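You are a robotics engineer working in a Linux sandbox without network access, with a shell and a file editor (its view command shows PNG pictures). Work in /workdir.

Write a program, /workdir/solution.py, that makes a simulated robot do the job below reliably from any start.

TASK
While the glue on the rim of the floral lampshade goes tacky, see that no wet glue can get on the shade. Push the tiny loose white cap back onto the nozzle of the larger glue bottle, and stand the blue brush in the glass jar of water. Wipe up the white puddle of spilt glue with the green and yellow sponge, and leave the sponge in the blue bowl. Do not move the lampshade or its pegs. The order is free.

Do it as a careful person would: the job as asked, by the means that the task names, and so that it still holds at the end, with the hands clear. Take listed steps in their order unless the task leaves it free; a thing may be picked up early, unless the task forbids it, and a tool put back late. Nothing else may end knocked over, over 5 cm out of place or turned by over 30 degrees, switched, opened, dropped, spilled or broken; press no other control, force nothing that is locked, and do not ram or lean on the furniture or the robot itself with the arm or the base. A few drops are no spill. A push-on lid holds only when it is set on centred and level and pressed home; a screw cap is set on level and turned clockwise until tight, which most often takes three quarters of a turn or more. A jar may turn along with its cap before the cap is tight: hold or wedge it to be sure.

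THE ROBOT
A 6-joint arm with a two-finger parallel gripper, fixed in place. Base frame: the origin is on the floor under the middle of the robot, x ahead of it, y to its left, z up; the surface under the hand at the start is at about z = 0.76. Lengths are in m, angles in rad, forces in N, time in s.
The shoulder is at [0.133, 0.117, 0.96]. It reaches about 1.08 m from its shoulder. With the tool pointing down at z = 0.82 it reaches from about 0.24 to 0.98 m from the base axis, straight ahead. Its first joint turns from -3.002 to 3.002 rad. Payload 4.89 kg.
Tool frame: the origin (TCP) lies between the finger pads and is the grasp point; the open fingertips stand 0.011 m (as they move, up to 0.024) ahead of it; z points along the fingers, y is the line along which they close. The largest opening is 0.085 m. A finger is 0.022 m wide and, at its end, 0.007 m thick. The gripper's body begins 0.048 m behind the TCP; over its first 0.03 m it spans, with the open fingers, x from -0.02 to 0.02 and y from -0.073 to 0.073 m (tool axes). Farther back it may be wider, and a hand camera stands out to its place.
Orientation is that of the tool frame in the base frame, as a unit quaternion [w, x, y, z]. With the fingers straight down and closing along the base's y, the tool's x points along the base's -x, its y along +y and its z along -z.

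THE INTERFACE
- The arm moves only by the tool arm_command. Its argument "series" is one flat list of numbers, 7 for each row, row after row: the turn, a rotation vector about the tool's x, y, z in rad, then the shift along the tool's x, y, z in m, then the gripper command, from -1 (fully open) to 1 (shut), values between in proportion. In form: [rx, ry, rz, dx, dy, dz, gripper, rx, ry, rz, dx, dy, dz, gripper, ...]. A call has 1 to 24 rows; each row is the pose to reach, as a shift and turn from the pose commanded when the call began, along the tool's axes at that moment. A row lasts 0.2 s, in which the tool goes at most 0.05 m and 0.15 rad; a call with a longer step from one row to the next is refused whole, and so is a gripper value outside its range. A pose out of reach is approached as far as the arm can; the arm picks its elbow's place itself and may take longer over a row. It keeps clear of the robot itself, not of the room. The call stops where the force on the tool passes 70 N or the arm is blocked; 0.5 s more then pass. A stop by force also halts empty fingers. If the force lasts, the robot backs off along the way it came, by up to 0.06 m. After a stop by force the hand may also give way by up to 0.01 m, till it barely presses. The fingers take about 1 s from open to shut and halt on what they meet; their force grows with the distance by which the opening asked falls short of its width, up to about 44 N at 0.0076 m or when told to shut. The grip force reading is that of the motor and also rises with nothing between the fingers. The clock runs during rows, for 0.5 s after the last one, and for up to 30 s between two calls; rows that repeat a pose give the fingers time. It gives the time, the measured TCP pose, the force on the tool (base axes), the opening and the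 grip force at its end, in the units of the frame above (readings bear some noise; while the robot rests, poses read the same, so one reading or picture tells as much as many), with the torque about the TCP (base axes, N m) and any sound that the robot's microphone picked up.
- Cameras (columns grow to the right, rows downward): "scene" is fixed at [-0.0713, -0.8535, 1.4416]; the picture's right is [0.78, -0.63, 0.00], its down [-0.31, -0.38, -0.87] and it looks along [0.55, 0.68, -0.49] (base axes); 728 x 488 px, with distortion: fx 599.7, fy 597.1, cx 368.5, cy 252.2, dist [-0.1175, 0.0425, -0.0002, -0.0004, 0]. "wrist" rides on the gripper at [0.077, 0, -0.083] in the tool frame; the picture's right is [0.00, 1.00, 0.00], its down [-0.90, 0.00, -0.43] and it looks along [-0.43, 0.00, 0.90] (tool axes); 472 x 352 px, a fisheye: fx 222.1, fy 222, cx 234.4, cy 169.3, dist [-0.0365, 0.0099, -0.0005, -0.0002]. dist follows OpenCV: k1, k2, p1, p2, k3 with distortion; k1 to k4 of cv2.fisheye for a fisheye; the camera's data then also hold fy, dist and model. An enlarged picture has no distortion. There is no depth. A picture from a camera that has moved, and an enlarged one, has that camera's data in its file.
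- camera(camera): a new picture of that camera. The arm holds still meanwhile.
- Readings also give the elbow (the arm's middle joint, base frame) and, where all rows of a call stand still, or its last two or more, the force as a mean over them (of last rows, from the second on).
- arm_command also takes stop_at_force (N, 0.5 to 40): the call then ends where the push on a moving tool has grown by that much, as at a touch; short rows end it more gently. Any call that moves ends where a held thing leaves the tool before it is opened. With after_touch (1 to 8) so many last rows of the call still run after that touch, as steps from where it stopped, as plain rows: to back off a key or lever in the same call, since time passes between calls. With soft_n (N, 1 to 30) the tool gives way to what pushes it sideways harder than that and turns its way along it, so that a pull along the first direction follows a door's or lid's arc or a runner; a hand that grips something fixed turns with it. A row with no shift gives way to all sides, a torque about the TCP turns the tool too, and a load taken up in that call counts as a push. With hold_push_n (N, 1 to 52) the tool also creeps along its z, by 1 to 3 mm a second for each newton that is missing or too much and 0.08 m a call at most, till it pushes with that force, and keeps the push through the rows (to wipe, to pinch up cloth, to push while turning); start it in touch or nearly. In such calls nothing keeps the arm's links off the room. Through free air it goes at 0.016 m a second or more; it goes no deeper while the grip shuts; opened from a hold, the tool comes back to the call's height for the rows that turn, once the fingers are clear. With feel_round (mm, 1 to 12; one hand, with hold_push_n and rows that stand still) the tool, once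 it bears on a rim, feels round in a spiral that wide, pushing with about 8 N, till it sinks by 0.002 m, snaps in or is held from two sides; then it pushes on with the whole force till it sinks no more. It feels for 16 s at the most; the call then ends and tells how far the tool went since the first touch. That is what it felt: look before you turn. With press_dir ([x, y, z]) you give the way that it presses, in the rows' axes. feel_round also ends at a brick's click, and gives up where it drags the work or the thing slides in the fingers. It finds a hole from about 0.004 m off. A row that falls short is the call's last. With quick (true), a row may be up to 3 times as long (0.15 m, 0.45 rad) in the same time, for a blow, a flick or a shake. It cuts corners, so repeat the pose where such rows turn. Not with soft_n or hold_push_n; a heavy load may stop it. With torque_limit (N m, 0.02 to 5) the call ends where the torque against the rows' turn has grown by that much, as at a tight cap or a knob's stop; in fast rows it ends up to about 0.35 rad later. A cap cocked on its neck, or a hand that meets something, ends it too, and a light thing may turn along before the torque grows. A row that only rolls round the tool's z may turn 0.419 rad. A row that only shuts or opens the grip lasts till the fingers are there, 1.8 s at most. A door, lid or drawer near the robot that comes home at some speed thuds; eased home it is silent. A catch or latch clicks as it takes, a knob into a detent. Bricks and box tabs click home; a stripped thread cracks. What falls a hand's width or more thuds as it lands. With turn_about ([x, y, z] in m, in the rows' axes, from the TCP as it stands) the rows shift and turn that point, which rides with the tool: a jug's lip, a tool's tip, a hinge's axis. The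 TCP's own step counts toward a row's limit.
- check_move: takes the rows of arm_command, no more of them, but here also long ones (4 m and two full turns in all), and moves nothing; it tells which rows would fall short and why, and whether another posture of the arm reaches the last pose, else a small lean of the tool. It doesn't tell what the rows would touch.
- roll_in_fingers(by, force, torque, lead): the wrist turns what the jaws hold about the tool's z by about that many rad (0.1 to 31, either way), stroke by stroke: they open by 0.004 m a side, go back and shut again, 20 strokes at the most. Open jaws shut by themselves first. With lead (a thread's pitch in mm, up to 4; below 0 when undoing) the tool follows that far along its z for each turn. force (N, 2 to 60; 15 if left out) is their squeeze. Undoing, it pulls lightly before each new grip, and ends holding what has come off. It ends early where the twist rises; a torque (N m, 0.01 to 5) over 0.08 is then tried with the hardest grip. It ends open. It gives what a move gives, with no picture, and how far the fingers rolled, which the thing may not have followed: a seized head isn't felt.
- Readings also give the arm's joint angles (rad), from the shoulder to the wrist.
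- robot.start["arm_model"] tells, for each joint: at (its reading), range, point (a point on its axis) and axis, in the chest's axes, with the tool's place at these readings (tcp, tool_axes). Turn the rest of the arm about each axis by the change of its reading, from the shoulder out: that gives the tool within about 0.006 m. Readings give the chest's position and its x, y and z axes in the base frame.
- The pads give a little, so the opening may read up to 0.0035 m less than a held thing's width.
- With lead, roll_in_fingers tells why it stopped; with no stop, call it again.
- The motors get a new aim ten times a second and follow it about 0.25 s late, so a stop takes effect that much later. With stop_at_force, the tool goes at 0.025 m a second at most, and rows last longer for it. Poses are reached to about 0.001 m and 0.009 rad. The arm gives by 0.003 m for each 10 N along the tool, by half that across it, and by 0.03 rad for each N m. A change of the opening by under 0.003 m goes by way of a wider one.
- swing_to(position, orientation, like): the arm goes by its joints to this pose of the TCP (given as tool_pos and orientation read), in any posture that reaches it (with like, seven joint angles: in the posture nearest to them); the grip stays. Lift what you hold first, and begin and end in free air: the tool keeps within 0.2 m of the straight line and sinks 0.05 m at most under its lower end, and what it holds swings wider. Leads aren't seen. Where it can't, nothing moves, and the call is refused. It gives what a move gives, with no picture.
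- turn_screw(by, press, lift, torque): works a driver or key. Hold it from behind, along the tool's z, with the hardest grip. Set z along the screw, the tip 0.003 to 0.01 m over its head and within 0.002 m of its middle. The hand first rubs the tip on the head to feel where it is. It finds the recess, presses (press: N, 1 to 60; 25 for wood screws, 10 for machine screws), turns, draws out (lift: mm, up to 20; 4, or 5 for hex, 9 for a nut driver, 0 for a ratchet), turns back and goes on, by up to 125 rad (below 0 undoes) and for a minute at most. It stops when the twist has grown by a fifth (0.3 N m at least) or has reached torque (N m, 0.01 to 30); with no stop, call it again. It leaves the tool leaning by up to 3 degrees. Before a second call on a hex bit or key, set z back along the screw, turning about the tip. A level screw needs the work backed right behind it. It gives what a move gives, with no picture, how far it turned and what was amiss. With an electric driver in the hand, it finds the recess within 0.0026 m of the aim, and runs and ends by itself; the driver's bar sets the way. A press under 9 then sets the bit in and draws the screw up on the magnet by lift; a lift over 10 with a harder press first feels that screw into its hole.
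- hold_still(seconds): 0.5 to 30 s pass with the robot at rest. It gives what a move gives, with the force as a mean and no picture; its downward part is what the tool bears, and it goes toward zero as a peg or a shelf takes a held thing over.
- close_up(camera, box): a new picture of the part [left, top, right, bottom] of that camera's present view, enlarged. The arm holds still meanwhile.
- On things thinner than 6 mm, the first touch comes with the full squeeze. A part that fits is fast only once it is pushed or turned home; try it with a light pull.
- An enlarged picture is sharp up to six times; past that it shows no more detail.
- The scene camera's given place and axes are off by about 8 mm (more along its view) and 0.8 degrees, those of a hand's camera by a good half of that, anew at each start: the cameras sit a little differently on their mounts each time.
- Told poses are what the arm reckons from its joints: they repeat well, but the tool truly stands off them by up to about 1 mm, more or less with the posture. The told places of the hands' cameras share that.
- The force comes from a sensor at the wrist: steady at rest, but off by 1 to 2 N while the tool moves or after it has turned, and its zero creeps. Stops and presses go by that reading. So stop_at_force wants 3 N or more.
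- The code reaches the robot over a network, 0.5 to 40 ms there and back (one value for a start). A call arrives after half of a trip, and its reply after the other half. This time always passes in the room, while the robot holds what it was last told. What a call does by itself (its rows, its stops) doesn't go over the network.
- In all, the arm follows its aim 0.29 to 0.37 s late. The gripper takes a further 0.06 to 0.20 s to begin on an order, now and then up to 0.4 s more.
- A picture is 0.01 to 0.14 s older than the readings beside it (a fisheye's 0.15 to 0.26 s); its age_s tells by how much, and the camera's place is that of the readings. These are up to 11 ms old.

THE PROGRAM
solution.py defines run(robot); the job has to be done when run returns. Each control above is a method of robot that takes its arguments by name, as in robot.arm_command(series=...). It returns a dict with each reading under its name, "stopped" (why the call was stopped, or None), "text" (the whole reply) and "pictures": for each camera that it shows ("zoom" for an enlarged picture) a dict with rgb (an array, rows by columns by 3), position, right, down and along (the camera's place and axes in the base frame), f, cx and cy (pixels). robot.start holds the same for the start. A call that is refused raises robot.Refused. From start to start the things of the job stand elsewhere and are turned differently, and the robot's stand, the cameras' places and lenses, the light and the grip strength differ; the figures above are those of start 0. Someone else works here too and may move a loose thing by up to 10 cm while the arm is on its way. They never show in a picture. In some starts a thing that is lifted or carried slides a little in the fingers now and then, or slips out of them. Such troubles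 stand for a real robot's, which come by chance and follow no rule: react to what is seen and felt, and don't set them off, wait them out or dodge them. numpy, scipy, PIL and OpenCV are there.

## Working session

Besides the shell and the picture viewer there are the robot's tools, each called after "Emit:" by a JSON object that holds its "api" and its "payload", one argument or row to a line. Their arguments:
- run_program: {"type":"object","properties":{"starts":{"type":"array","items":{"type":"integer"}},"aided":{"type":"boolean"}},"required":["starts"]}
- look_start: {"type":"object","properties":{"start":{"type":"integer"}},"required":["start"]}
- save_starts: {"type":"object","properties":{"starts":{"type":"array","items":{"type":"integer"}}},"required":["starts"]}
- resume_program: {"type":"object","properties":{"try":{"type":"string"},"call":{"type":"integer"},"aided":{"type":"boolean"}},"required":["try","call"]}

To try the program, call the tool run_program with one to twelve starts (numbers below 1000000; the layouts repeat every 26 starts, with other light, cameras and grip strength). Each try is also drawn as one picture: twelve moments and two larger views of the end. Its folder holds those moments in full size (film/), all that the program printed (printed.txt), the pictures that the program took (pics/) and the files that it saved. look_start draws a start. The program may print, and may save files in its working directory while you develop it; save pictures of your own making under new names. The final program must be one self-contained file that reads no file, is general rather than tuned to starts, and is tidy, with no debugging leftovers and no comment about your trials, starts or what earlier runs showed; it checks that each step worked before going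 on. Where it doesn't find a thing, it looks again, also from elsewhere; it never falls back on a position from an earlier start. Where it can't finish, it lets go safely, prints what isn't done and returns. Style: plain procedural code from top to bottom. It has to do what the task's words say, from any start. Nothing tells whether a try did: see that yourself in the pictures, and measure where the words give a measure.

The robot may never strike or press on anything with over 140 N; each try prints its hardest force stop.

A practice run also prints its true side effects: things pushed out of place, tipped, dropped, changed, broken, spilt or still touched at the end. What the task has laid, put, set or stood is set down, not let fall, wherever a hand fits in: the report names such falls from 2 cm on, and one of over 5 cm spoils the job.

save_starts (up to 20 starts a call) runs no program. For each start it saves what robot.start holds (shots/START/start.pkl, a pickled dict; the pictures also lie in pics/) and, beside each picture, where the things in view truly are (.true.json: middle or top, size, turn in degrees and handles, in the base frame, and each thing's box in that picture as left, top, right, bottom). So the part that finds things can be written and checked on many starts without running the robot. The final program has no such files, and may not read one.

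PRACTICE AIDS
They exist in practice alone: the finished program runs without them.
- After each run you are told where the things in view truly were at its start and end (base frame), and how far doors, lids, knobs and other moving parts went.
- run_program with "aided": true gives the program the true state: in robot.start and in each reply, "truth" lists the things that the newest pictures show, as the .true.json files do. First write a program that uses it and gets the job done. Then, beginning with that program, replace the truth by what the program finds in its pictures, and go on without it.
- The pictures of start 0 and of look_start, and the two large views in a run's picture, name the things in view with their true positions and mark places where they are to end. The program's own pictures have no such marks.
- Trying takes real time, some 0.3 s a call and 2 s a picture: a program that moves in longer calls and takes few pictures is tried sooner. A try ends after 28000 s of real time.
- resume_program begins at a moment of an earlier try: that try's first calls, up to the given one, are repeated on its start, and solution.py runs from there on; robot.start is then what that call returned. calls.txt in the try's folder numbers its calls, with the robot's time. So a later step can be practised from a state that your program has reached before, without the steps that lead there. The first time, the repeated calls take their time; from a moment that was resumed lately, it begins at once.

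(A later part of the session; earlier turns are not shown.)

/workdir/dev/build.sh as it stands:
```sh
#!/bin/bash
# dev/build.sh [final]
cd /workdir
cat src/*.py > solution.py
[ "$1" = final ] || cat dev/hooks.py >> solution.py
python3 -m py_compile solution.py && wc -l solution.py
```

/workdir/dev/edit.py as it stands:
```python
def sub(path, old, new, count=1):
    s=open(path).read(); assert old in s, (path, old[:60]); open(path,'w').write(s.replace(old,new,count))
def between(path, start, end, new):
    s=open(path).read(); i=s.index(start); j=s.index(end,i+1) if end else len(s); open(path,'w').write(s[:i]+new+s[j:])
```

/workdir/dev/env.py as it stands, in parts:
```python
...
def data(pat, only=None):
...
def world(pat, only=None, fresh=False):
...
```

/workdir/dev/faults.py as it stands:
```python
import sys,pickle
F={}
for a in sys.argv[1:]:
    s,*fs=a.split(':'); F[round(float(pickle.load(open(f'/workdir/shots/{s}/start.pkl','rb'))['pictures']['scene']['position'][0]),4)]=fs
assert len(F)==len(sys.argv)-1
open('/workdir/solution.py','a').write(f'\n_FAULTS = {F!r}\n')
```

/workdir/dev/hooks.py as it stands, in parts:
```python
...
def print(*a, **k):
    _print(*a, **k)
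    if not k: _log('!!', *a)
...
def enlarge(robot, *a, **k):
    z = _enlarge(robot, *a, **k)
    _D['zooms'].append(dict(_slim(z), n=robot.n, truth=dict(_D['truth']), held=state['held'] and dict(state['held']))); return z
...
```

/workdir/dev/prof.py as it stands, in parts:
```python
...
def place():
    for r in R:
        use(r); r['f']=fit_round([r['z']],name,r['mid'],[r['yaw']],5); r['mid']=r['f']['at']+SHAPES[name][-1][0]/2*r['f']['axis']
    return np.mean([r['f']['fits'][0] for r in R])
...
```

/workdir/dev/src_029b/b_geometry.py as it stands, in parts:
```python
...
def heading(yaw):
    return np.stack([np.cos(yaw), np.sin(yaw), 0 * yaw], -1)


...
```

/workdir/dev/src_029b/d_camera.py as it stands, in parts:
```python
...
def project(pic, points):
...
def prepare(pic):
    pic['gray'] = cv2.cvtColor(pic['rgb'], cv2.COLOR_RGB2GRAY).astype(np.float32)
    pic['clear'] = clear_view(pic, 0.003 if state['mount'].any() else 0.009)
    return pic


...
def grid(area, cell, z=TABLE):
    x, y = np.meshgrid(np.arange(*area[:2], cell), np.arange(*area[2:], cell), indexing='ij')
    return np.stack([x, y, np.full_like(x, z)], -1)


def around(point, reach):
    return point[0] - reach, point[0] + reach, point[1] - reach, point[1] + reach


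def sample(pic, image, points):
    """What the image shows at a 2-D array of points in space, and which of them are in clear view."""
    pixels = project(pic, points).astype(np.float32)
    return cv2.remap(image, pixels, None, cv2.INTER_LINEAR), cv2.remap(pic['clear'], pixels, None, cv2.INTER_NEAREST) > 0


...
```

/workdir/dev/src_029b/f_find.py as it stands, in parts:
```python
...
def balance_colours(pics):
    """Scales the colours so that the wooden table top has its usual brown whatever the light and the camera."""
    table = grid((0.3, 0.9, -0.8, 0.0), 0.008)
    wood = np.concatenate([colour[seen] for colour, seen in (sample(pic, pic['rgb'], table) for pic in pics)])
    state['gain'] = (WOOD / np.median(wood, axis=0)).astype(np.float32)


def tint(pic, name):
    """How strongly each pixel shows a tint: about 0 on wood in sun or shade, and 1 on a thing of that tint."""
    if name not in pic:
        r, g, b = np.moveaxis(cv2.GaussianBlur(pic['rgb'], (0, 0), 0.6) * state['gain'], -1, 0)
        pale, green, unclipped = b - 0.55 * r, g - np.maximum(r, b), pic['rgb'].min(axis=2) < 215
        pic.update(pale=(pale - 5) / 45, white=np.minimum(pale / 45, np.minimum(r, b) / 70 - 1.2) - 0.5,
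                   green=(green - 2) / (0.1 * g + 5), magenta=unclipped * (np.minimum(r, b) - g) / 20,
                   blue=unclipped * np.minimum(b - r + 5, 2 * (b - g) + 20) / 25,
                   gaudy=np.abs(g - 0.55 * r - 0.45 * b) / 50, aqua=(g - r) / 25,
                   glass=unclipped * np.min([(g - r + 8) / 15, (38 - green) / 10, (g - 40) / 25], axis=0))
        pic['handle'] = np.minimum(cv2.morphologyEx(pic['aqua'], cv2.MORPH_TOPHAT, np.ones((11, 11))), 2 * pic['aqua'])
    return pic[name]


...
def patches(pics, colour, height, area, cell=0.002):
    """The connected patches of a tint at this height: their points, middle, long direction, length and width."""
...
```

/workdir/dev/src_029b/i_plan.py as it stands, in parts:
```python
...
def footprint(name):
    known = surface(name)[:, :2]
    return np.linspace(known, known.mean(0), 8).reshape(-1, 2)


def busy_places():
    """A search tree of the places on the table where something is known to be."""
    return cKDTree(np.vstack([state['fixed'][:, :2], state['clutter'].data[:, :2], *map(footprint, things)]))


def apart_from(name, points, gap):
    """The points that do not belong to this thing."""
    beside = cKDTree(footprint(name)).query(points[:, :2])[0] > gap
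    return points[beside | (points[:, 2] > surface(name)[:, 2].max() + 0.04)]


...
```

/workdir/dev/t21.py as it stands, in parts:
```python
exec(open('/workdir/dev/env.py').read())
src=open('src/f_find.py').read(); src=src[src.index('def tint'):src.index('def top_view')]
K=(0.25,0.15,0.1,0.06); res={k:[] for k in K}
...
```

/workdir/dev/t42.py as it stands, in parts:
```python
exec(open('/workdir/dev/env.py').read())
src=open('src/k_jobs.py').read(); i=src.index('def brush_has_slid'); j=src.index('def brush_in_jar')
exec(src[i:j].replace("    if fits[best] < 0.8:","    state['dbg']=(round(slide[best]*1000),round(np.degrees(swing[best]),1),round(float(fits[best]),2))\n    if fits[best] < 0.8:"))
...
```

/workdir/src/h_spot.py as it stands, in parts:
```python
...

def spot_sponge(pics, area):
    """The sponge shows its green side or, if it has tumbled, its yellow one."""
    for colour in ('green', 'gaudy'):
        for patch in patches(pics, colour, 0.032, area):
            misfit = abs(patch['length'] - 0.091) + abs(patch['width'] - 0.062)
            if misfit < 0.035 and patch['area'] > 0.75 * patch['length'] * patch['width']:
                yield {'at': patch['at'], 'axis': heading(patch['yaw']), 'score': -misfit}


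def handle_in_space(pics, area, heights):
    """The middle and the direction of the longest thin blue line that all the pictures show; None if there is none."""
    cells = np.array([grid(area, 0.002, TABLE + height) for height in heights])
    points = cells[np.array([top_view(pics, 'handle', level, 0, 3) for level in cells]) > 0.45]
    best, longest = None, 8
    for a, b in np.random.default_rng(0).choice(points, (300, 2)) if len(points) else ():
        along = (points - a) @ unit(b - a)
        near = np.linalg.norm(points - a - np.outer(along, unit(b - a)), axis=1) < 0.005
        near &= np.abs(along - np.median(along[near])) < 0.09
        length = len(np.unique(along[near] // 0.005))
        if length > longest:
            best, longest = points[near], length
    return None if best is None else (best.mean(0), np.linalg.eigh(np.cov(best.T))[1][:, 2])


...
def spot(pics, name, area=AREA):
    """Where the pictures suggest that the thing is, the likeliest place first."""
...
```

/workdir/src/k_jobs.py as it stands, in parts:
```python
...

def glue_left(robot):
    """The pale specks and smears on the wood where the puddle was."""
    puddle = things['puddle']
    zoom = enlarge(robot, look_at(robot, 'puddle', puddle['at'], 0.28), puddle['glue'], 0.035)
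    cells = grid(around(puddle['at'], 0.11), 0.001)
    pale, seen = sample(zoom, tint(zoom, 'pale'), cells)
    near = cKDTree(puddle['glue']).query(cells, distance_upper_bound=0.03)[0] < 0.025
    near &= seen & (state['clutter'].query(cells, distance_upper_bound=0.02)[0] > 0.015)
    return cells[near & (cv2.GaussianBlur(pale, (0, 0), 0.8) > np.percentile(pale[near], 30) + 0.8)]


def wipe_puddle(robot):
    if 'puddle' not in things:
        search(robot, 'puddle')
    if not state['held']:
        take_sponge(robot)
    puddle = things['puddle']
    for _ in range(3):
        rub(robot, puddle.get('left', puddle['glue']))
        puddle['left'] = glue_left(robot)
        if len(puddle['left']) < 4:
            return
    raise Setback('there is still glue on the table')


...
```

View /workdir/dev/m.png

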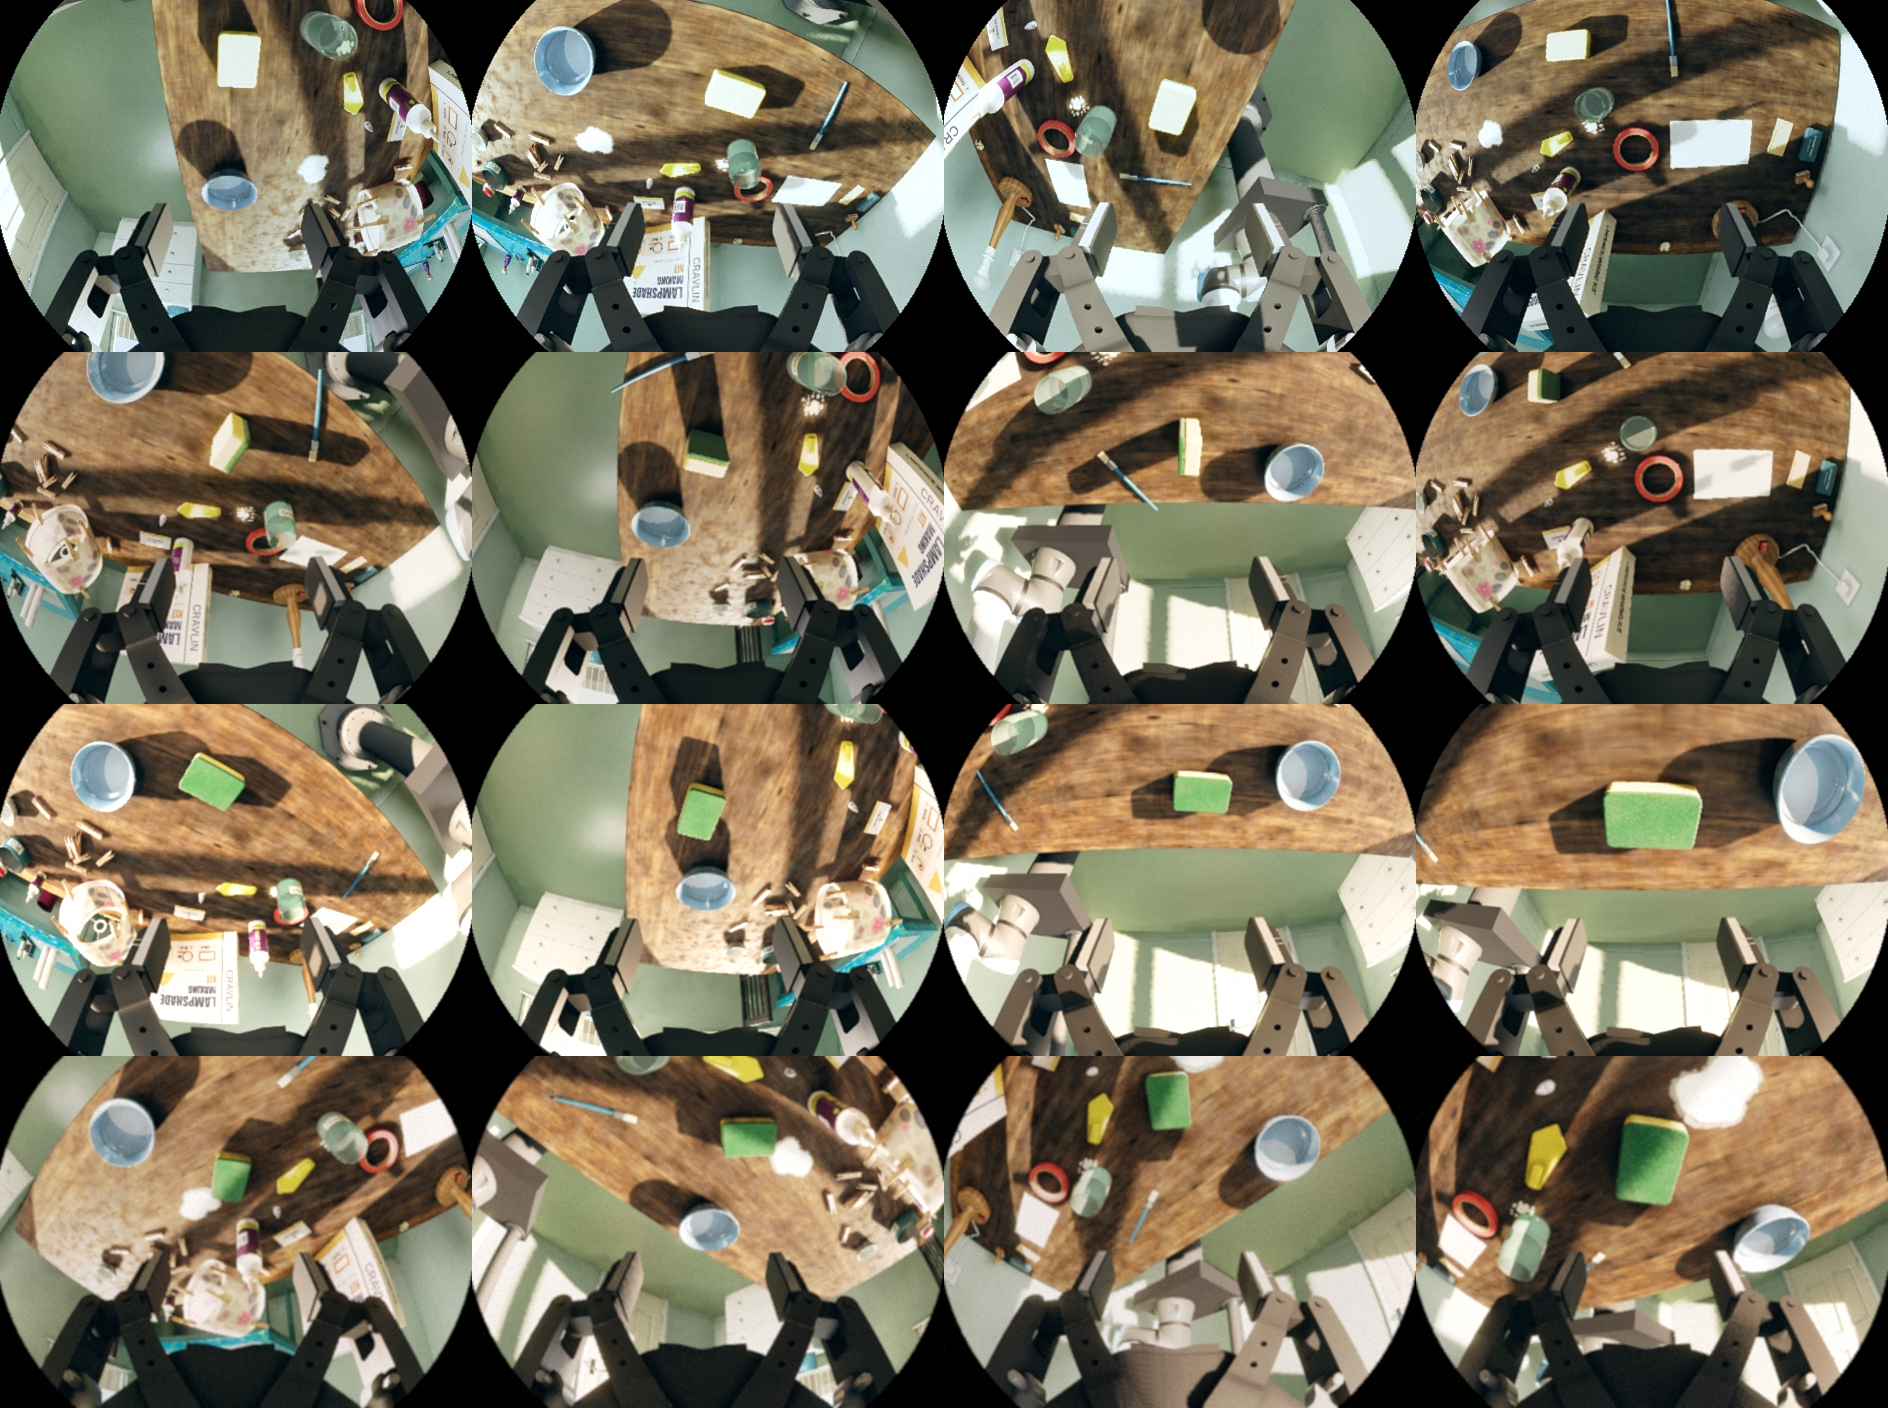

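```bash
cd /workdir && grep -vE "choose|  #.*rows 1 " runs/031_start16/log.txt | awk '$1>150 && $1<320' | cut -c1-150 | head -60; cat > dev/t46.py <<'E'
exec(open('/workdir/dev/env.py').read())
for s,D in data('runs/031_start16'):
    zs=[z for z in D['zooms'] if z['held']][:4]
    cv2.imwrite('dev/m.png',np.hstack([cv2.resize(z['rgb'],(450,450)) for z in zs])[...,::-1])
E
python3 dev/t46.py
```

```text
 151.1 > measure sponge
 151.1   #123 rows 4 [0.5783, -0.5027, 0.9323] F [0.8, -1.2, 0.2] w 0.0763 gf 0.1   q [-0.911, 0.817, 0.0, 0.904, 1.395, 1.705, 2.777] elbow [0.2551, 
 153.8   #128 rows 15 [0.568, -0.4789, 0.9333] F [-0.3, 0.6, -1.3] w 0.0763 gf 0.1   q [-0.848, 0.513, 0.0, 1.564, 2.276, 1.862, 0.951] elbow [0.2029,
 158.7 refine sponge 2 True None err [0.5, -0.2] pose [0.57, -0.48, 0.93, -1.83, -0.35] cpu 0.1
 158.7   #133 rows 10 [0.5648, -0.4963, 0.8919] F [-1.6, 1.5, -0.4] w 0.0763 gf 0.1   q [-0.969, 0.611, 0.0, 1.422, 2.033, 1.567, -0.272] elbow [0.204
 162.7 refine sponge 1 True None err [0.7, 1.5] pose [0.56, -0.5, 0.89, -0.69, 0.0] cpu 0.0
 163.8   #139 rows 2 [0.5654, -0.4941, 0.8213] F [-1.8, 0.7, -0.2] w 0.0763 gf 0.0   q [-0.965, 0.693, 0.0, 1.485, 2.18, 1.567, -0.269] elbow [0.22, -
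 164.8   #140 rows 7 [0.565, -0.4939, 0.7914] F [0.0, 0.7, 0.1] w 0.0763 gf 0.0   q [-0.965, 0.735, 0.0, 1.503, 2.238, 1.567, -0.269] elbow [0.2281, -
 166.8 > close_on sponge 0.045 0.04 0.055
 166.8 > confirm sponge 0.012
 167.9 refine sponge 1 True None err [-0.2, 2.1] pose [0.56, -0.49, 0.79, -0.69, 0.0] cpu 0.0
 169.4   #144 rows 2 [0.5652, -0.4943, 0.8516] F [-0.8, 0.3, -1.1] w 0.0464 gf 5.3   q [-0.967, 0.653, 0.0, 1.464, 2.121, 1.567, -0.269] elbow [0.2131
 170.4 > rub
 170.4   #146 rows 10 [0.6007, -0.6003, 0.8406] F [-3.2, 3.2, -1.1] w 0.0464 gf 5.4   q [-1.004, 0.897, 0.0, 1.045, 1.941, 1.571, -1.527] elbow [0.243
 174.6   #148 rows 9 [0.6011, -0.6011, 0.7963] F [0.1, 0.3, 1.8] w 0.0467 gf 5.6 stopped in row 9: the force on the tool changed by as much as was ask
 177.9   #150 rows 4 [0.6011, -0.6006, 0.793] F [0.5, -0.8, 5.3] w 0.0467 gf 6.6   q [-1.004, 0.948, 0.0, 1.082, 2.032, 1.571, -1.532] elbow [0.2507, 
 183.9   #152 rows 24 [0.59, -0.6005, 0.7921] F [1.4, -2.8, 4.2] w 0.0467 gf 7.1   q [-1.016, 0.929, 0.0, 1.122, 2.058, 1.571, -1.545] elbow [0.2449, 
 189.3   #153 rows 24 [0.608, -0.596, 0.792] F [-1.6, 3.2, 4.8] w 0.0467 gf 6.8   q [-0.993, 0.955, 0.0, 1.07, 2.023, 1.571, -1.522] elbow [0.2551, -0
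 194.7   #154 rows 24 [0.6037, -0.6069, 0.7921] F [0.5, 2.2, 5.1] w 0.0467 gf 6.3   q [-1.005, 0.965, 0.0, 1.049, 2.014, 1.569, -1.534] elbow [0.2531,
 200.2   #155 rows 24 [0.584, -0.5898, 0.7922] F [1.3, -2.9, 4.3] w 0.0467 gf 6.5   q [-1.014, 0.901, 0.0, 1.176, 2.084, 1.571, -1.543] elbow [0.2421,
 205.6   #156 rows 24 [0.6145, -0.6063, 0.7921] F [-1.7, 3.6, 4.2] w 0.0467 gf 6.2   q [-0.993, 0.984, 0.0, 1.011, 1.993, 1.571, -1.524] elbow [0.2591
 211.0   #157 rows 24 [0.6071, -0.6185, 0.7919] F [-0.9, 3.4, 5.2] w 0.0467 gf 6.4   q [-1.009, 0.995, 0.0, 0.99, 1.981, 1.571, -1.538] elbow [0.256, 
 216.4   #158 rows 24 [0.5779, -0.5796, 0.7924] F [2.0, -2.5, 4.2] w 0.0467 gf 6.9   q [-1.014, 0.876, 0.0, 1.227, 2.108, 1.571, -1.543] elbow [0.2379
 221.9   #159 rows 24 [0.6206, -0.6165, 0.7921] F [-2.4, 3.1, 5.2] w 0.0467 gf 6.6   q [-0.995, 1.014, 0.0, 0.949, 1.963, 1.571, -1.524] elbow [0.2629
 227.3   #160 rows 15 [0.6016, -0.6015, 0.7922] F [2.5, -2.2, 5.1] w 0.0467 gf 6.7   q [-1.004, 0.949, 0.0, 1.082, 2.039, 1.571, -1.532] elbow [0.2509
 230.9   #161 rows 4 [0.6009, -0.6002, 0.8501] F [-0.3, 0.3, -0.8] w 0.0464 gf 5.3   q [-1.004, 0.887, 0.0, 1.042, 1.929, 1.571, -1.532] elbow [0.2429
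 232.4 > glue_left
 232.4   #163 rows 4 [0.6093, -0.5948, 0.9757] F [0.1, 1.0, -1.5] w 0.0464 gf 5.1   q [-1.094, 0.773, 0.0, 0.948, 1.703, 1.225, -1.627] elbow [0.202, 
 234.9     in hand sponge off [-1.5, -0.1, 4.7] tilt None yaw None hand [30.0, -20.0] n 165
 234.9 < glue_left 139 cpu 0.2
 234.9 > rub
 234.9   #168 rows 4 [0.6138, -0.6511, 0.8406] F [0.7, 0.2, 0.1] w 0.0464 gf 4.9   q [-1.025, 1.028, 0.0, 0.792, 1.822, 1.566, -1.553] elbow [0.2549, 
 238.0   #170 rows 9 [0.6138, -0.6513, 0.7963] F [0.4, 0.4, 1.5] w 0.0467 gf 6.1 stopped in row 8: the force on the tool changed by as much as was ask
 241.2   #172 rows 4 [0.6133, -0.6512, 0.7934] F [0.5, 0.4, 4.3] w 0.0467 gf 7.0   q [-1.023, 1.075, 0.0, 0.826, 1.897, 1.573, -1.545] elbow [0.2601, 
 247.2   #174 rows 24 [0.6172, -0.6524, 0.7927] F [-1.2, 3.0, 4.0] w 0.0467 gf 7.1   q [-1.019, 1.089, 0.0, 0.796, 1.878, 1.573, -1.539] elbow [0.263,
 252.6   #175 rows 24 [0.6021, -0.6408, 0.7929] F [0.9, -2.1, 3.8] w 0.0467 gf 6.4   q [-1.028, 1.028, 0.0, 0.92, 1.95, 1.573, -1.55] elbow [0.254, -0
 258.0   #176 rows 24 [0.6193, -0.6696, 0.7927] F [-1.4, 3.9, 4.4] w 0.0467 gf 7.0   q [-1.028, 1.138, 0.0, 0.7, 1.831, 1.573, -1.55] elbow [0.265, -0
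 263.4   #177 rows 24 [0.6214, -0.6613, 0.7928] F [1.6, 0.5, 3.4] w 0.0467 gf 6.6   q [-1.021, 1.117, 0.0, 0.74, 1.855, 1.573, -1.541] elbow [0.265, -
 268.9   #178 rows 3 [0.6142, -0.6531, 0.7933] F [1.7, -1.4, 3.1] w 0.0467 gf 5.9   q [-1.025, 1.079, 0.0, 0.819, 1.897, 1.573, -1.545] elbow [0.2609,
 270.1   #179 rows 3 [0.6137, -0.6522, 0.8501] F [-0.1, -0.1, -0.9] w 0.0464 gf 4.9   q [-1.025, 1.028, 0.0, 0.766, 1.789, 1.573, -1.545] elbow [0.254
 271.4 > glue_left
 271.4   #181 rows 4 [0.61, -0.5959, 0.9757] F [-0.6, 0.8, -1.8] w 0.0464 gf 4.7   q [-1.094, 0.775, 0.0, 0.946, 1.707, 1.227, -1.614] elbow [0.203, -
 273.9     in hand sponge off [-2.1, -0.0, 4.5] tilt None yaw None hand [30.0, -20.0] n 183
 273.9 < glue_left 4 cpu 0.3
 273.9 > rub
 273.9   #186 rows 4 [0.5925, -0.6455, 0.8408] F [-0.1, -0.3, -0.2] w 0.0464 gf 4.8   q [-1.042, 0.976, 0.0, 0.892, 1.864, 1.571, -1.559] elbow [0.244
 277.3   #188 rows 9 [0.5924, -0.6453, 0.7965] F [-0.5, 0.1, 2.1] w 0.0467 gf 5.5 stopped in row 8: the force on the tool changed by as much as was as
 280.6   #190 rows 4 [0.5928, -0.6456, 0.7929] F [-0.6, 0.3, 4.8] w 0.0467 gf 6.7   q [-1.042, 1.023, 0.0, 0.93, 1.953, 1.573, -1.567] elbow [0.2489, 
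 286.6   #192 rows 24 [0.5977, -0.6455, 0.7917] F [-2.1, 3.2, 4.7] w 0.0467 gf 6.7   q [-1.035, 1.037, 0.0, 0.906, 1.937, 1.573, -1.562] elbow [0.252,
 292.0   #193 rows 24 [0.5818, -0.6352, 0.7922] F [1.7, -2.7, 5.0] w 0.0467 gf 7.1   q [-1.045, 0.981, 0.0, 1.018, 2.002, 1.573, -1.573] elbow [0.2429
 297.4   #194 rows 24 [0.5994, -0.6636, 0.7922] F [-1.1, 2.8, 4.1] w 0.0467 gf 7.0   q [-1.045, 1.079, 0.0, 0.819, 1.894, 1.571, -1.571] elbow [0.254,
 302.8   #195 rows 24 [0.6023, -0.6552, 0.792] F [1.2, -0.2, 4.1] w 0.0467 gf 6.8   q [-1.037, 1.061, 0.0, 0.855, 1.916, 1.571, -1.564] elbow [0.255, 
 308.3   #196 rows 3 [0.5943, -0.6469, 0.7924] F [2.5, -2.0, 4.1] w 0.0467 gf 7.0   q [-1.04, 1.026, 0.0, 0.925, 1.955, 1.571, -1.567] elbow [0.2501, 
 309.5   #197 rows 4 [0.5934, -0.6456, 0.8499] F [-0.2, -0.1, -0.8] w 0.0464 gf 4.9   q [-1.04, 0.969, 0.0, 0.881, 1.848, 1.573, -1.567] elbow [0.2429
 310.9 > glue_left
 310.9   #199 rows 4 [0.61, -0.5948, 0.9751] F [-0.7, 0.1, -1.3] w 0.0464 gf 5.7   q [-1.094, 0.777, 0.0, 0.944, 1.7, 1.225, -1.623] elbow [0.203, -0.
 313.5     in hand sponge off [-1.7, -0.1, 5.1] tilt None yaw None hand [30.0, -20.0] n 201
 313.5 < glue_left 23 cpu 0.2
 313.5 !! Setback: there is still glue on the table
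 313.5 > recover
```

View /workdir/dev/m.png

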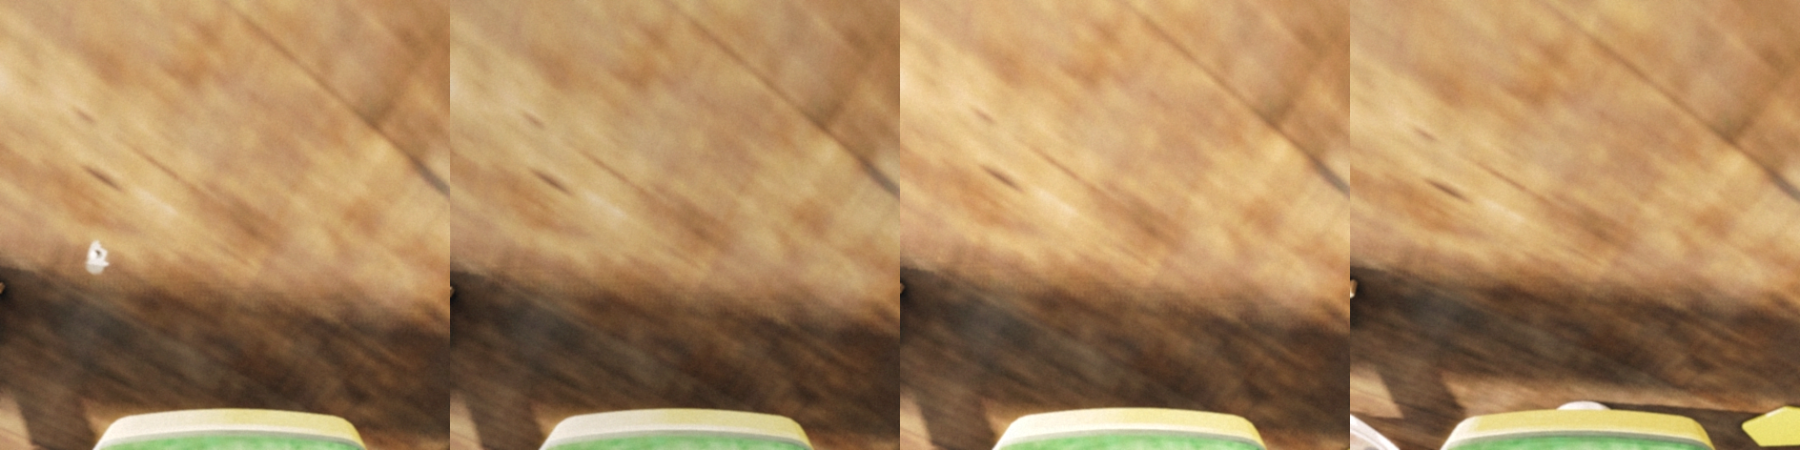

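```bash
cd /workdir && cat > dev/t47.py <<'E'
exec(open('/workdir/dev/env.py').read())
for pat in sys.argv[1:]:
  for s,D in data(pat):
    pics=D['pics']; balance_colours(pics)
    zs=[z for z in D['zooms'] if z.get('held') and z['held']['name']=='sponge']
    if not zs: continue
    pud=spot(pics,'puddle')[0]; out=[]
    cells = grid(around(pud['at'], 0.11), 0.001); d=cKDTree(pud['glue']).query(cells, distance_upper_bound=0.03)[0]
    for z in zs:
        z=prepare(dict(z))
        pale, seen = sample(z, tint(z, 'pale'), cells)
        near=(d<0.015)&seen
        if near.sum()<0.9*(d<0.015).sum(): continue
        rgb=cv2.GaussianBlur(sample(z,z['rgb']*state['gain'],cells)[0],(0,0),0.8); ratio=rgb[...,2]/np.maximum(rgb[...,0],1)
        p=cv2.GaussianBlur(pale,(0,0),0.8); ex=p-np.percentile(pale[near],30); hat=cv2.morphologyEx(p,cv2.MORPH_TOPHAT,np.ones((21,21)))
        k=near&(ex>=np.sort(ex[near])[-8])
        out.append('ex %.2f ratio %.2f hat %.2f r %d'%(np.sort(ex[near])[-4],ratio[k].mean(),np.sort(hat[near])[-4],rgb[k][:,0].mean()))
    print(pat[5:8],s,' | '.join(out))
E
python3 dev/t47.py 'runs/031_start1*' 'runs/030_start*' 'runs/029_start*' 'runs/019_start*' 'runs/020_start*'
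```

```text
031 13 ex 0.55 ratio 0.66 hat 0.41 r 200
031 16 ex 1.86 ratio 0.93 hat 1.85 r 199 | ex 0.82 ratio 0.71 hat 0.63 r 183 | ex 0.91 ratio 0.71 hat 0.69 r 205 | ex 0.80 ratio 0.69 hat 0.64 r 198
030 209 ex 0.62 ratio 0.66 hat 0.48 r 205
030 212 ex 0.75 ratio 0.71 hat 0.52 r 195
030 260 ex 0.51 ratio 0.63 hat 0.40 r 200
030 262 ex 0.59 ratio 0.65 hat 0.46 r 214
030 263 ex 0.64 ratio 0.67 hat 0.48 r 189
030 267 ex 0.49 ratio 0.64 hat 0.40 r 193
030 269 ex 0.60 ratio 0.66 hat 0.48 r 210
030 271 ex 0.71 ratio 0.69 hat 0.56 r 204
029 209 ex 1.20 ratio 0.75 hat 1.21 r 208 | ex 0.48 ratio 0.78 hat 0.40 r 35
029 212 ex 0.76 ratio 0.71 hat 0.52 r 195
029 213 ex 0.61 ratio 0.66 hat 0.50 r 192
029 214 ex 0.77 ratio 0.76 hat 0.75 r 151
029 218 ex 0.52 ratio 0.65 hat 0.39 r 194
029 230 ex 0.48 ratio 0.63 hat 0.41 r 186
029 232 ex 0.60 ratio 0.66 hat 0.45 r 211
029 233 ex 0.62 ratio 0.66 hat 0.52 r 212
019 3 ex 0.61 ratio 0.66 hat 0.47 r 203
019 9 ex 0.64 ratio 0.68 hat 0.48 r 196
019 11 ex 0.60 ratio 0.64 hat 0.50 r 225
019 12 ex 0.68 ratio 0.69 hat 0.51 r 195
019 13 ex 0.54 ratio 0.66 hat 0.39 r 190
019 14 ex 0.55 ratio 0.63 hat 0.50 r 215
019 15 ex 0.72 ratio 0.66 hat 0.57 r 252
019 24 ex 0.62 ratio 0.66 hat 0.46 r 202
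020 16 ex 0.67 ratio 0.69 hat 0.50 r 179
020 17 ex 0.55 ratio 0.65 hat 0.42 r 214
020 18 ex 0.59 ratio 0.66 hat 0.47 r 215
020 19 ex 0.52 ratio 0.64 hat 0.42 r 209
020 20 ex 0.43 ratio 0.88 hat 0.39 r 32
020 21 ex 0.38 ratio 0.60 hat 0.34 r 191
```

```bash
cd /workdir && grep "< glue_left" runs/029_start209/log.txt runs/029_start214/log.txt; cat > dev/t46.py <<'E'
exec(open('/workdir/dev/env.py').read())
zs=[]
for s,D in data('runs/029_start*',[209,214]):
    zs+=[z for z in D['zooms'] if z['held'] and z['held']['name']=='sponge'][:2 if s==209 else 1]
cv2.imwrite('dev/m.png',np.hstack([cv2.resize(z['rgb'],(520,520)) for z in zs])[...,::-1])
E
python3 dev/t46.py
```

```text
runs/029_start209/log.txt: 191.8 < glue_left 126 cpu 0.1
runs/029_start209/log.txt: 231.1 < glue_left 0 cpu 0.2
runs/029_start214/log.txt: 184.7 < glue_left 3 cpu 0.1
```

View /workdir/dev/m.png

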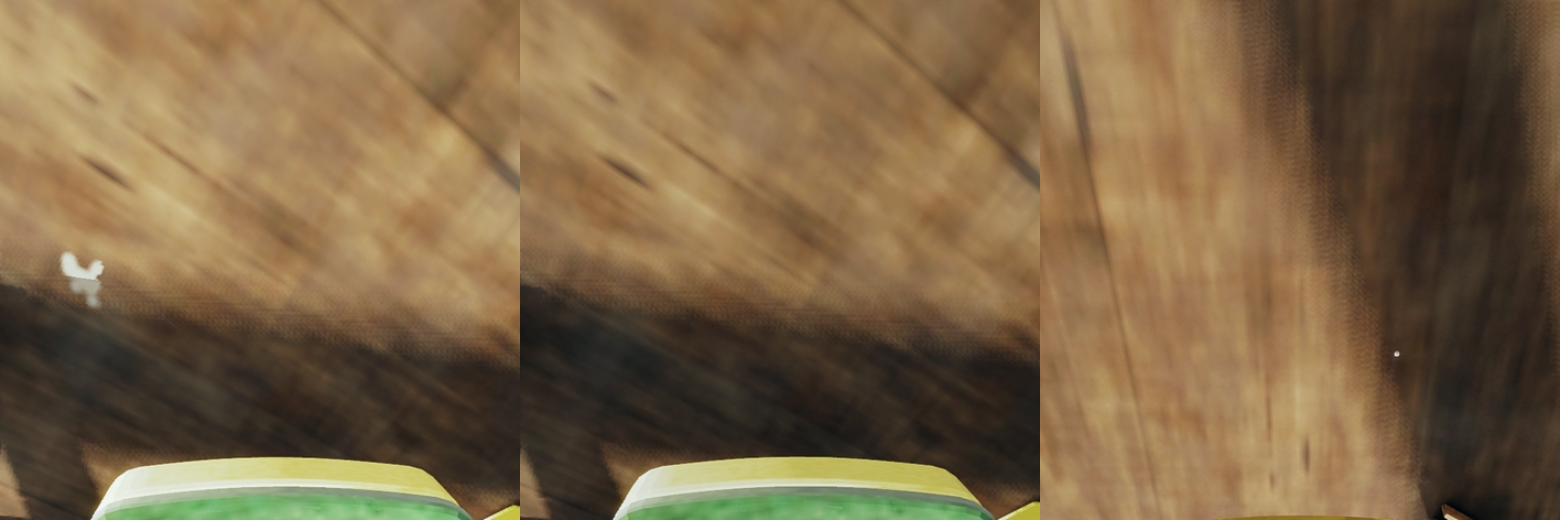

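```bash
cd /workdir && python3 - <<'E'
exec(open('/workdir/dev/edit.py').read())
between('src/k_jobs.py','def glue_left','def wipe_puddle','''def glue_left(robot):
    """The white specks and smears that lie wholly on the bare wood in and round the puddle's place."""
    puddle = things['puddle']
    zoom = enlarge(robot, look_at(robot, 'puddle', puddle['at'], 0.28), puddle['glue'], 0.045)
    cells = grid(around(puddle['at'], 0.13), 0.001)
    colour, seen = sample(zoom, zoom['rgb'] * state['gain'], cells)
    r, _, b = np.moveaxis(cv2.GaussianBlur(colour, (0, 0), 0.8), -1, 0)
    near = seen & (cKDTree(puddle['glue']).query(cells, distance_upper_bound=0.05)[0] < 0.045)
    near &= busy_places(but='puddle').query(cells[..., :2], distance_upper_bound=0.02)[0] > 0.004
    white = (b > 0.78 * r) & (b - 0.55 * r > np.percentile((b - 0.55 * r)[near], 30) + 34)
    return cells[white & ~ndimage.binary_propagation(white & ~near, mask=white)]


''')
between('src/i_plan.py','def busy_places','def apart_from','''def busy_places(but=None):
    """A search tree of the places on the table where something is known to be."""
    known = [footprint(name) for name in things if name != but]
    return cKDTree(np.vstack([state['fixed'][:, :2], state['clutter'].data[:, :2], *known]))


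''')
sub('src/f_find.py',"""        pic['handle'] =""","""        pic['foam'] = np.maximum(pic['pale'], pic['gaudy'])
        pic['handle'] =""")
between('src/h_spot.py','def spot_sponge','def handle_in_space','''def spot_sponge(pics, area):
    """The sponge shows its green side or, if it has tumbled, its yellow one, which is nearly white in the sun."""
    for colour, filled, doubt in (('green', 0.75, 0), ('foam', 0.87, 0.02)):
        for patch in patches(pics, colour, 0.032, area):
            misfit = abs(patch['length'] - 0.091) + abs(patch['width'] - 0.062)
            if misfit < 0.035 and patch['area'] > filled * patch['length'] * patch['width']:
                yield {'at': patch['at'], 'axis': heading(patch['yaw']), 'score': -misfit - doubt}


''')
E
cat > dev/t48.py <<'E'
exec(open('/workdir/dev/env.py').read())
ims=[]
for pat in sys.argv[1:]:
  for s,D in world(pat):
    zs=[z for z in D['zooms'] if z.get('held') and z['held']['name']=='sponge']
    out=[]; cand=[(np.round(g['at'][:2],2).tolist(),round(g['score'],3)) for g in spot(D['pics'],'sponge')]
    things.pop('sponge')
    for z in zs:
        z=prepare(dict(z)); px=project(z,things['puddle']['at'])
        if np.abs(px/np.array(z['rgb'].shape[1::-1])-0.5).max()>0.2: continue
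        look_at=lambda *a:None; enlarge=lambda *a:z
        g=glue_left(None); out.append(len(g))
        if len(g):
            im=z['rgb'].copy(); cv2.circle(im,tuple(project(z,g.mean(0)).astype(int)),25,(255,0,0),2); ims.append(cv2.resize(im,(300,300)))
    print(pat[5:8],s,out,cand)
if ims: cv2.imwrite('dev/m.png',np.hstack(ims)[...,::-1])
E
python3 dev/t48.py 'runs/031_start1*' 'runs/030_start*' 'runs/029_start*' 'runs/019_start*' 'runs/020_start*'
```

```text
031 13 [0] [([0.57, -0.48], -0.013), ([0.57, -0.48], -0.033)]
031 16 [107, 0, 0, 0] [([0.57, -0.48], -0.013), ([0.57, -0.48], -0.031)]
030 209 [0] [([0.57, -0.48], -0.011), ([0.57, -0.48], -0.033)]
030 212 [0] [([0.57, -0.53], -0.011), ([0.53, -0.33], -0.023), ([0.61, 0.22], -0.027), ([0.57, -0.53], -0.029)]
030 260 [0] [([0.57, -0.48], -0.013), ([0.57, -0.48], -0.033)]
030 262 [0] [([0.62, -0.53], -0.013), ([0.62, -0.53], -0.029), ([0.66, 0.22], -0.029)]
030 263 [0] [([0.57, -0.48], -0.015), ([0.57, -0.48], -0.033), ([0.79, -0.44], -0.036)]
030 267 [0] [([0.57, -0.48], -0.015), ([0.57, -0.48], -0.034)]
030 269 [0] [([0.57, -0.48], -0.015), ([0.57, -0.48], -0.035)]
030 271 [0] [([0.54, -0.55], -0.013), ([0.61, 0.22], -0.029), ([0.54, -0.55], -0.034)]
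029 209 [117, 0] [([0.57, -0.48], -0.011), ([0.57, -0.48], -0.035)]
029 212 [0] [([0.57, -0.53], -0.009), ([0.53, -0.33], -0.023), ([0.61, 0.22], -0.027), ([0.57, -0.53], -0.031), ([0.79, -0.49], -0.042)]
029 213 [0] [([0.62, -0.43], -0.015), ([0.62, -0.43], -0.029)]
029 214 [3] [([0.52, -0.53], -0.009), ([0.56, 0.22], -0.027), ([0.52, -0.53], -0.029)]
029 218 [0] [([0.57, -0.53], -0.013), ([0.57, -0.53], -0.029), ([0.61, 0.22], -0.029), ([0.79, -0.49], -0.038)]
029 230 [0] [([0.57, -0.48], -0.013), ([0.57, -0.48], -0.031), ([0.79, -0.44], -0.039)]
029 232 [0] [([0.52, -0.53], -0.015), ([0.56, 0.22], -0.029), ([0.52, -0.53], -0.031)]
029 233 [0] [([0.62, -0.54], -0.015), ([0.66, 0.22], -0.027), ([0.62, -0.54], -0.034)]
019 3 [0] [([0.57, -0.48], -0.013), ([0.57, -0.48], -0.029), ([0.79, -0.44], -0.039)]
019 9 [0] [([0.57, -0.48], -0.013), ([0.57, -0.48], -0.031)]
019 11 [0] [([0.54, -0.55], -0.015), ([0.61, 0.22], -0.029), ([0.54, -0.55], -0.036)]
019 12 [0] [([0.71, -0.56], -0.015), ([0.71, -0.56], -0.034)]
019 13 [0] [([0.57, -0.48], -0.015), ([0.57, -0.48], -0.031)]
019 14 [0] [([0.56, -0.5], -0.016)]
019 15 [0] [([0.57, -0.53], -0.013), ([0.57, -0.53], -0.031), ([0.61, 0.22], -0.031)]
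019 24 [0] [([0.52, -0.53], -0.015), ([0.56, 0.22], -0.029), ([0.52, -0.53], -0.031), ([0.75, -0.49], -0.035)]
020 16 [0] [([0.57, -0.48], -0.011), ([0.57, -0.48], -0.031), ([0.79, -0.44], -0.038)]
020 17 [0] [([0.62, -0.43], -0.015), ([0.62, -0.43], -0.037)]
020 18 [0] [([0.57, -0.48], -0.013), ([0.57, -0.48], -0.031), ([0.79, -0.44], -0.039)]
020 19 [0] [([0.52, -0.48], -0.013), ([0.52, -0.48], -0.031)]
020 20 [0] [([0.55, -0.72], -0.012), ([0.55, -0.72], -0.038)]
020 21 [0] [([0.52, -0.48], -0.013), ([0.52, -0.48], -0.029)]
```

```bash
cd /workdir && python3 - <<'E'
exec(open('/workdir/dev/edit.py').read())
between('src/h_spot.py','def spot_sponge','def handle_in_space','''def spot_sponge(pics, area):
    """The sponge shows its green side. In a close search it may have tumbled and show its foam where the table was bare."""
    for colour in ['green'] if area == AREA else ['green', 'foam']:
        for patch in patches(pics, colour, 0.032, area):
            misfit = abs(patch['length'] - 0.091) + abs(patch['width'] - 0.062)
            filled = patch['area'] / (patch['length'] * patch['width'])
            likely = colour == 'green' or busy_places(but='sponge').query(patch['at'][:2])[0] > 0.01
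            if likely and misfit < 0.035 and filled > 0.75:
                yield {'at': patch['at'], 'axis': heading(patch['yaw']), 'score': -misfit - 0.02 * (colour == 'foam')}


''')
E
cat > dev/t49.py <<'E'
exec(open('/workdir/dev/env.py').read())
for s,D in world('runs/031_start*'):
    log=open('runs/031_start%d/log.txt'%s).read()
    n0=[int(l.split('#')[1].split()[0]) for l in log.split('FAULT')[0].split('\n') if '#' in l][-1]
    ps=[prepare(dict(p)) for p in D['photos'] if p['n']>n0 and not p['held']]
    k={2:0,7:2,13:2,16:0}[s]; t=np.array(ps[k+1]['truth']['sponge']['centre']); things.pop('sponge')
    print(s,t,[(np.round(g['at'][:2],3).tolist(),round(g['score'],3)) for g in spot(ps[k:k+3],'sponge',around(t,0.22))])
E
python3 dev/t49.py
```

```text
2 [ 0.453 -0.374  0.776] [([0.454, -0.378], -0.033)]
7 [ 0.427 -0.412  0.807] [([0.428, -0.417], -0.053)]
13 [ 0.401 -0.565  0.776] [([0.402, -0.564], -0.014), ([0.401, -0.565], -0.031)]
16 [ 0.564 -0.496  0.776] [([0.565, -0.493], -0.013)]
```

```bash
cd /workdir && dev/build.sh && python3 dev/faults.py 2:tumble,early,-1.45,0.22:skip,cap_bottle,stand_brush 7:tumble,late,-1.45,0.25:skip,cap_bottle,stand_brush
```

```text
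1484 solution.py
```

Emit:
{"api": "run_program", "payload": {
  "starts": [2,7],
  "aided": true
}}

```text
start 2: the program ran to its end; ended at 256 s after 189 calls; force stops 0; side effects: none; picture: runs/032_start2/film.png
truly, at the start (base frame, m): glue nozzle middle [0.773, -0.401, 0.919], turned -167.0 degrees; glue brush middle [0.44, -0.155, 0.764], turned 5.0 degrees; brush jar middle [0.587, -0.31, 0.805], turned 124.0 degrees; sponge middle [0.62, -0.53, 0.776]; water bowl middle [0.436, -0.693, 0.783], turned 19.0 degrees; double-sided tape roll middle [0.7, -0.23, 0.766], turned -90.0 degrees; large glue bottle middle [0.773, -0.401, 0.834], turned -167.0 degrees; tucking tool middle [0.686, -0.432, 0.765], turned -65.0 degrees; lining panel middle [0.685, -0.05, 0.76], turned -86.0 degrees
truly, at the end (base frame, m): glue nozzle middle [0.773, -0.401, 0.919], turned -167.0 degrees; glue brush middle [0.44, -0.155, 0.764], turned 5.0 degrees; brush jar middle [0.587, -0.31, 0.805], turned 124.0 degrees; sponge middle [0.436, -0.692, 0.79]; water bowl middle [0.436, -0.693, 0.783], turned 19.0 degrees; large glue bottle middle [0.773, -0.401, 0.834], turned -167.0 degrees; tucking tool middle [0.686, -0.432, 0.765], turned -65.0 degrees; double-sided tape roll middle [0.7, -0.23, 0.766], turned -90.0 degrees
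truly, parts that move: peg lever turns from 0 (shut) to 15 (open) degrees: 7.3 at the start, 7.3 to 7.3 on the way, 7.3 at the end; peg lever turns from 0 (shut) to 15 (open) degrees: 7.3 at the start, 7.3 to 7.3 on the way, 7.3 at the end; kit box lid turns from 0 (shut) to 170 (open) degrees: 0 at the start, 0 to 0 on the way, 0 at the end; peg lever turns from 0 (shut) to 15 (open) degrees: 7.3 at the start, 7.3 to 7.3 on the way, 7.3 at the end; peg lever turns from 0 (shut) to 15 (open) degrees: 7.3 at the start, 7.3 to 7.3 on the way, 7.3 at the end; lamp switch turns from -11 (shut) to 11 (open) degrees: -11 at the start, -11 to -11 on the way, -11 at the end; peg lever turns from 0 (shut) to 15 (open) degrees: -0 at the start, -0 to -0 on the way, -0 at the end; peg lever turns from 0 (shut) to 15 (open) degrees: -0 at the start, -0 to -0 on the way, -0 at the end
Setback: a move ended early: the thing has left the fingers
All done.

start 7: the program ran to its end; ended at 1089 s after 1017 calls; force stops 0; side effects: sponge was dropped, not set down; picture: runs/032_start7/film.png
truly, at the start (base frame, m): glue nozzle middle [0.771, -0.368, 0.919], turned 69.0 degrees; glue brush middle [0.32, -0.294, 0.764], turned 34.0 degrees; brush jar middle [0.545, -0.22, 0.805], turned -94.0 degrees; sponge middle [0.57, -0.48, 0.776]; water bowl middle [0.375, -0.625, 0.783], turned 78.0 degrees
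truly, at the end (base frame, m): glue nozzle middle [0.771, -0.368, 0.919], turned 69.0 degrees; glue brush middle [0.32, -0.294, 0.764], turned 34.0 degrees; brush jar middle [0.545, -0.22, 0.805], turned -94.0 degrees; sponge middle [0.478, -0.412, 0.807]; water bowl middle [0.375, -0.625, 0.783], turned 78.0 degrees; large glue bottle middle [0.771, -0.368, 0.834], turned 69.0 degrees; tucking tool middle [0.636, -0.381, 0.765], turned -65.0 degrees; double-sided tape roll middle [0.65, -0.18, 0.766], turned -90.0 degrees; nozzle cap middle [0.7, -0.45, 0.774], turned -90.0 degrees; kit box lid middle [0.922, -0.389, 0.914], turned to 0.0 degrees (shut 0.0, open 170.0); clothes peg middle [0.757, -0.639, 0.91], turned 17.0 degrees
truly, parts that move: kit box lid turns from 0 (shut) to 170 (open) degrees: 0 at the start, 0 to 0 on the way, 0 at the end; peg lever turns from 0 (shut) to 15 (open) degrees: 7.3 at the start, 7.3 to 7.3 on the way, 7.3 at the end; peg lever turns from 0 (shut) to 15 (open) degrees: 7.3 at the start, 7.3 to 7.3 on the way, 7.3 at the end; peg lever turns from 0 (shut) to 15 (open) degrees: 7.3 at the start, 7.3 to 7.3 on the way, 7.3 at the end; peg lever turns from 0 (shut) to 15 (open) degrees: -0 at the start, -0 to -0 on the way, -0 at the end; peg lever turns from 0 (shut) to 15 (open) degrees: -0 at the start, -0 to -0 on the way, -0 at the end; peg lever turns from 0 (shut) to 15 (open) degrees: 7.3 at the start, 7.3 to 7.3 on the way, 7.3 at the end; lamp switch turns from -11 (shut) to 11 (open) degrees: -11 at the start, -11 to -11 on the way, -11 at the end
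Setback: a move ended early: the thing has left the fingers
Setback: the sponge was not found
Setback: the sponge was not found
Setback: the sponge was not found
Setback: the sponge was not found
Setback: the sponge was not found
Setback: the sponge was not found
Setback: the sponge was not found
Not done: leaving the sponge in the bowl
```

```bash
cd /workdir && dev/build.sh && rm -rf dev/src_032 && cp -r src dev/src_032 && grep -c _FAULTS solution.py
```

```text
1484 solution.py
1
```

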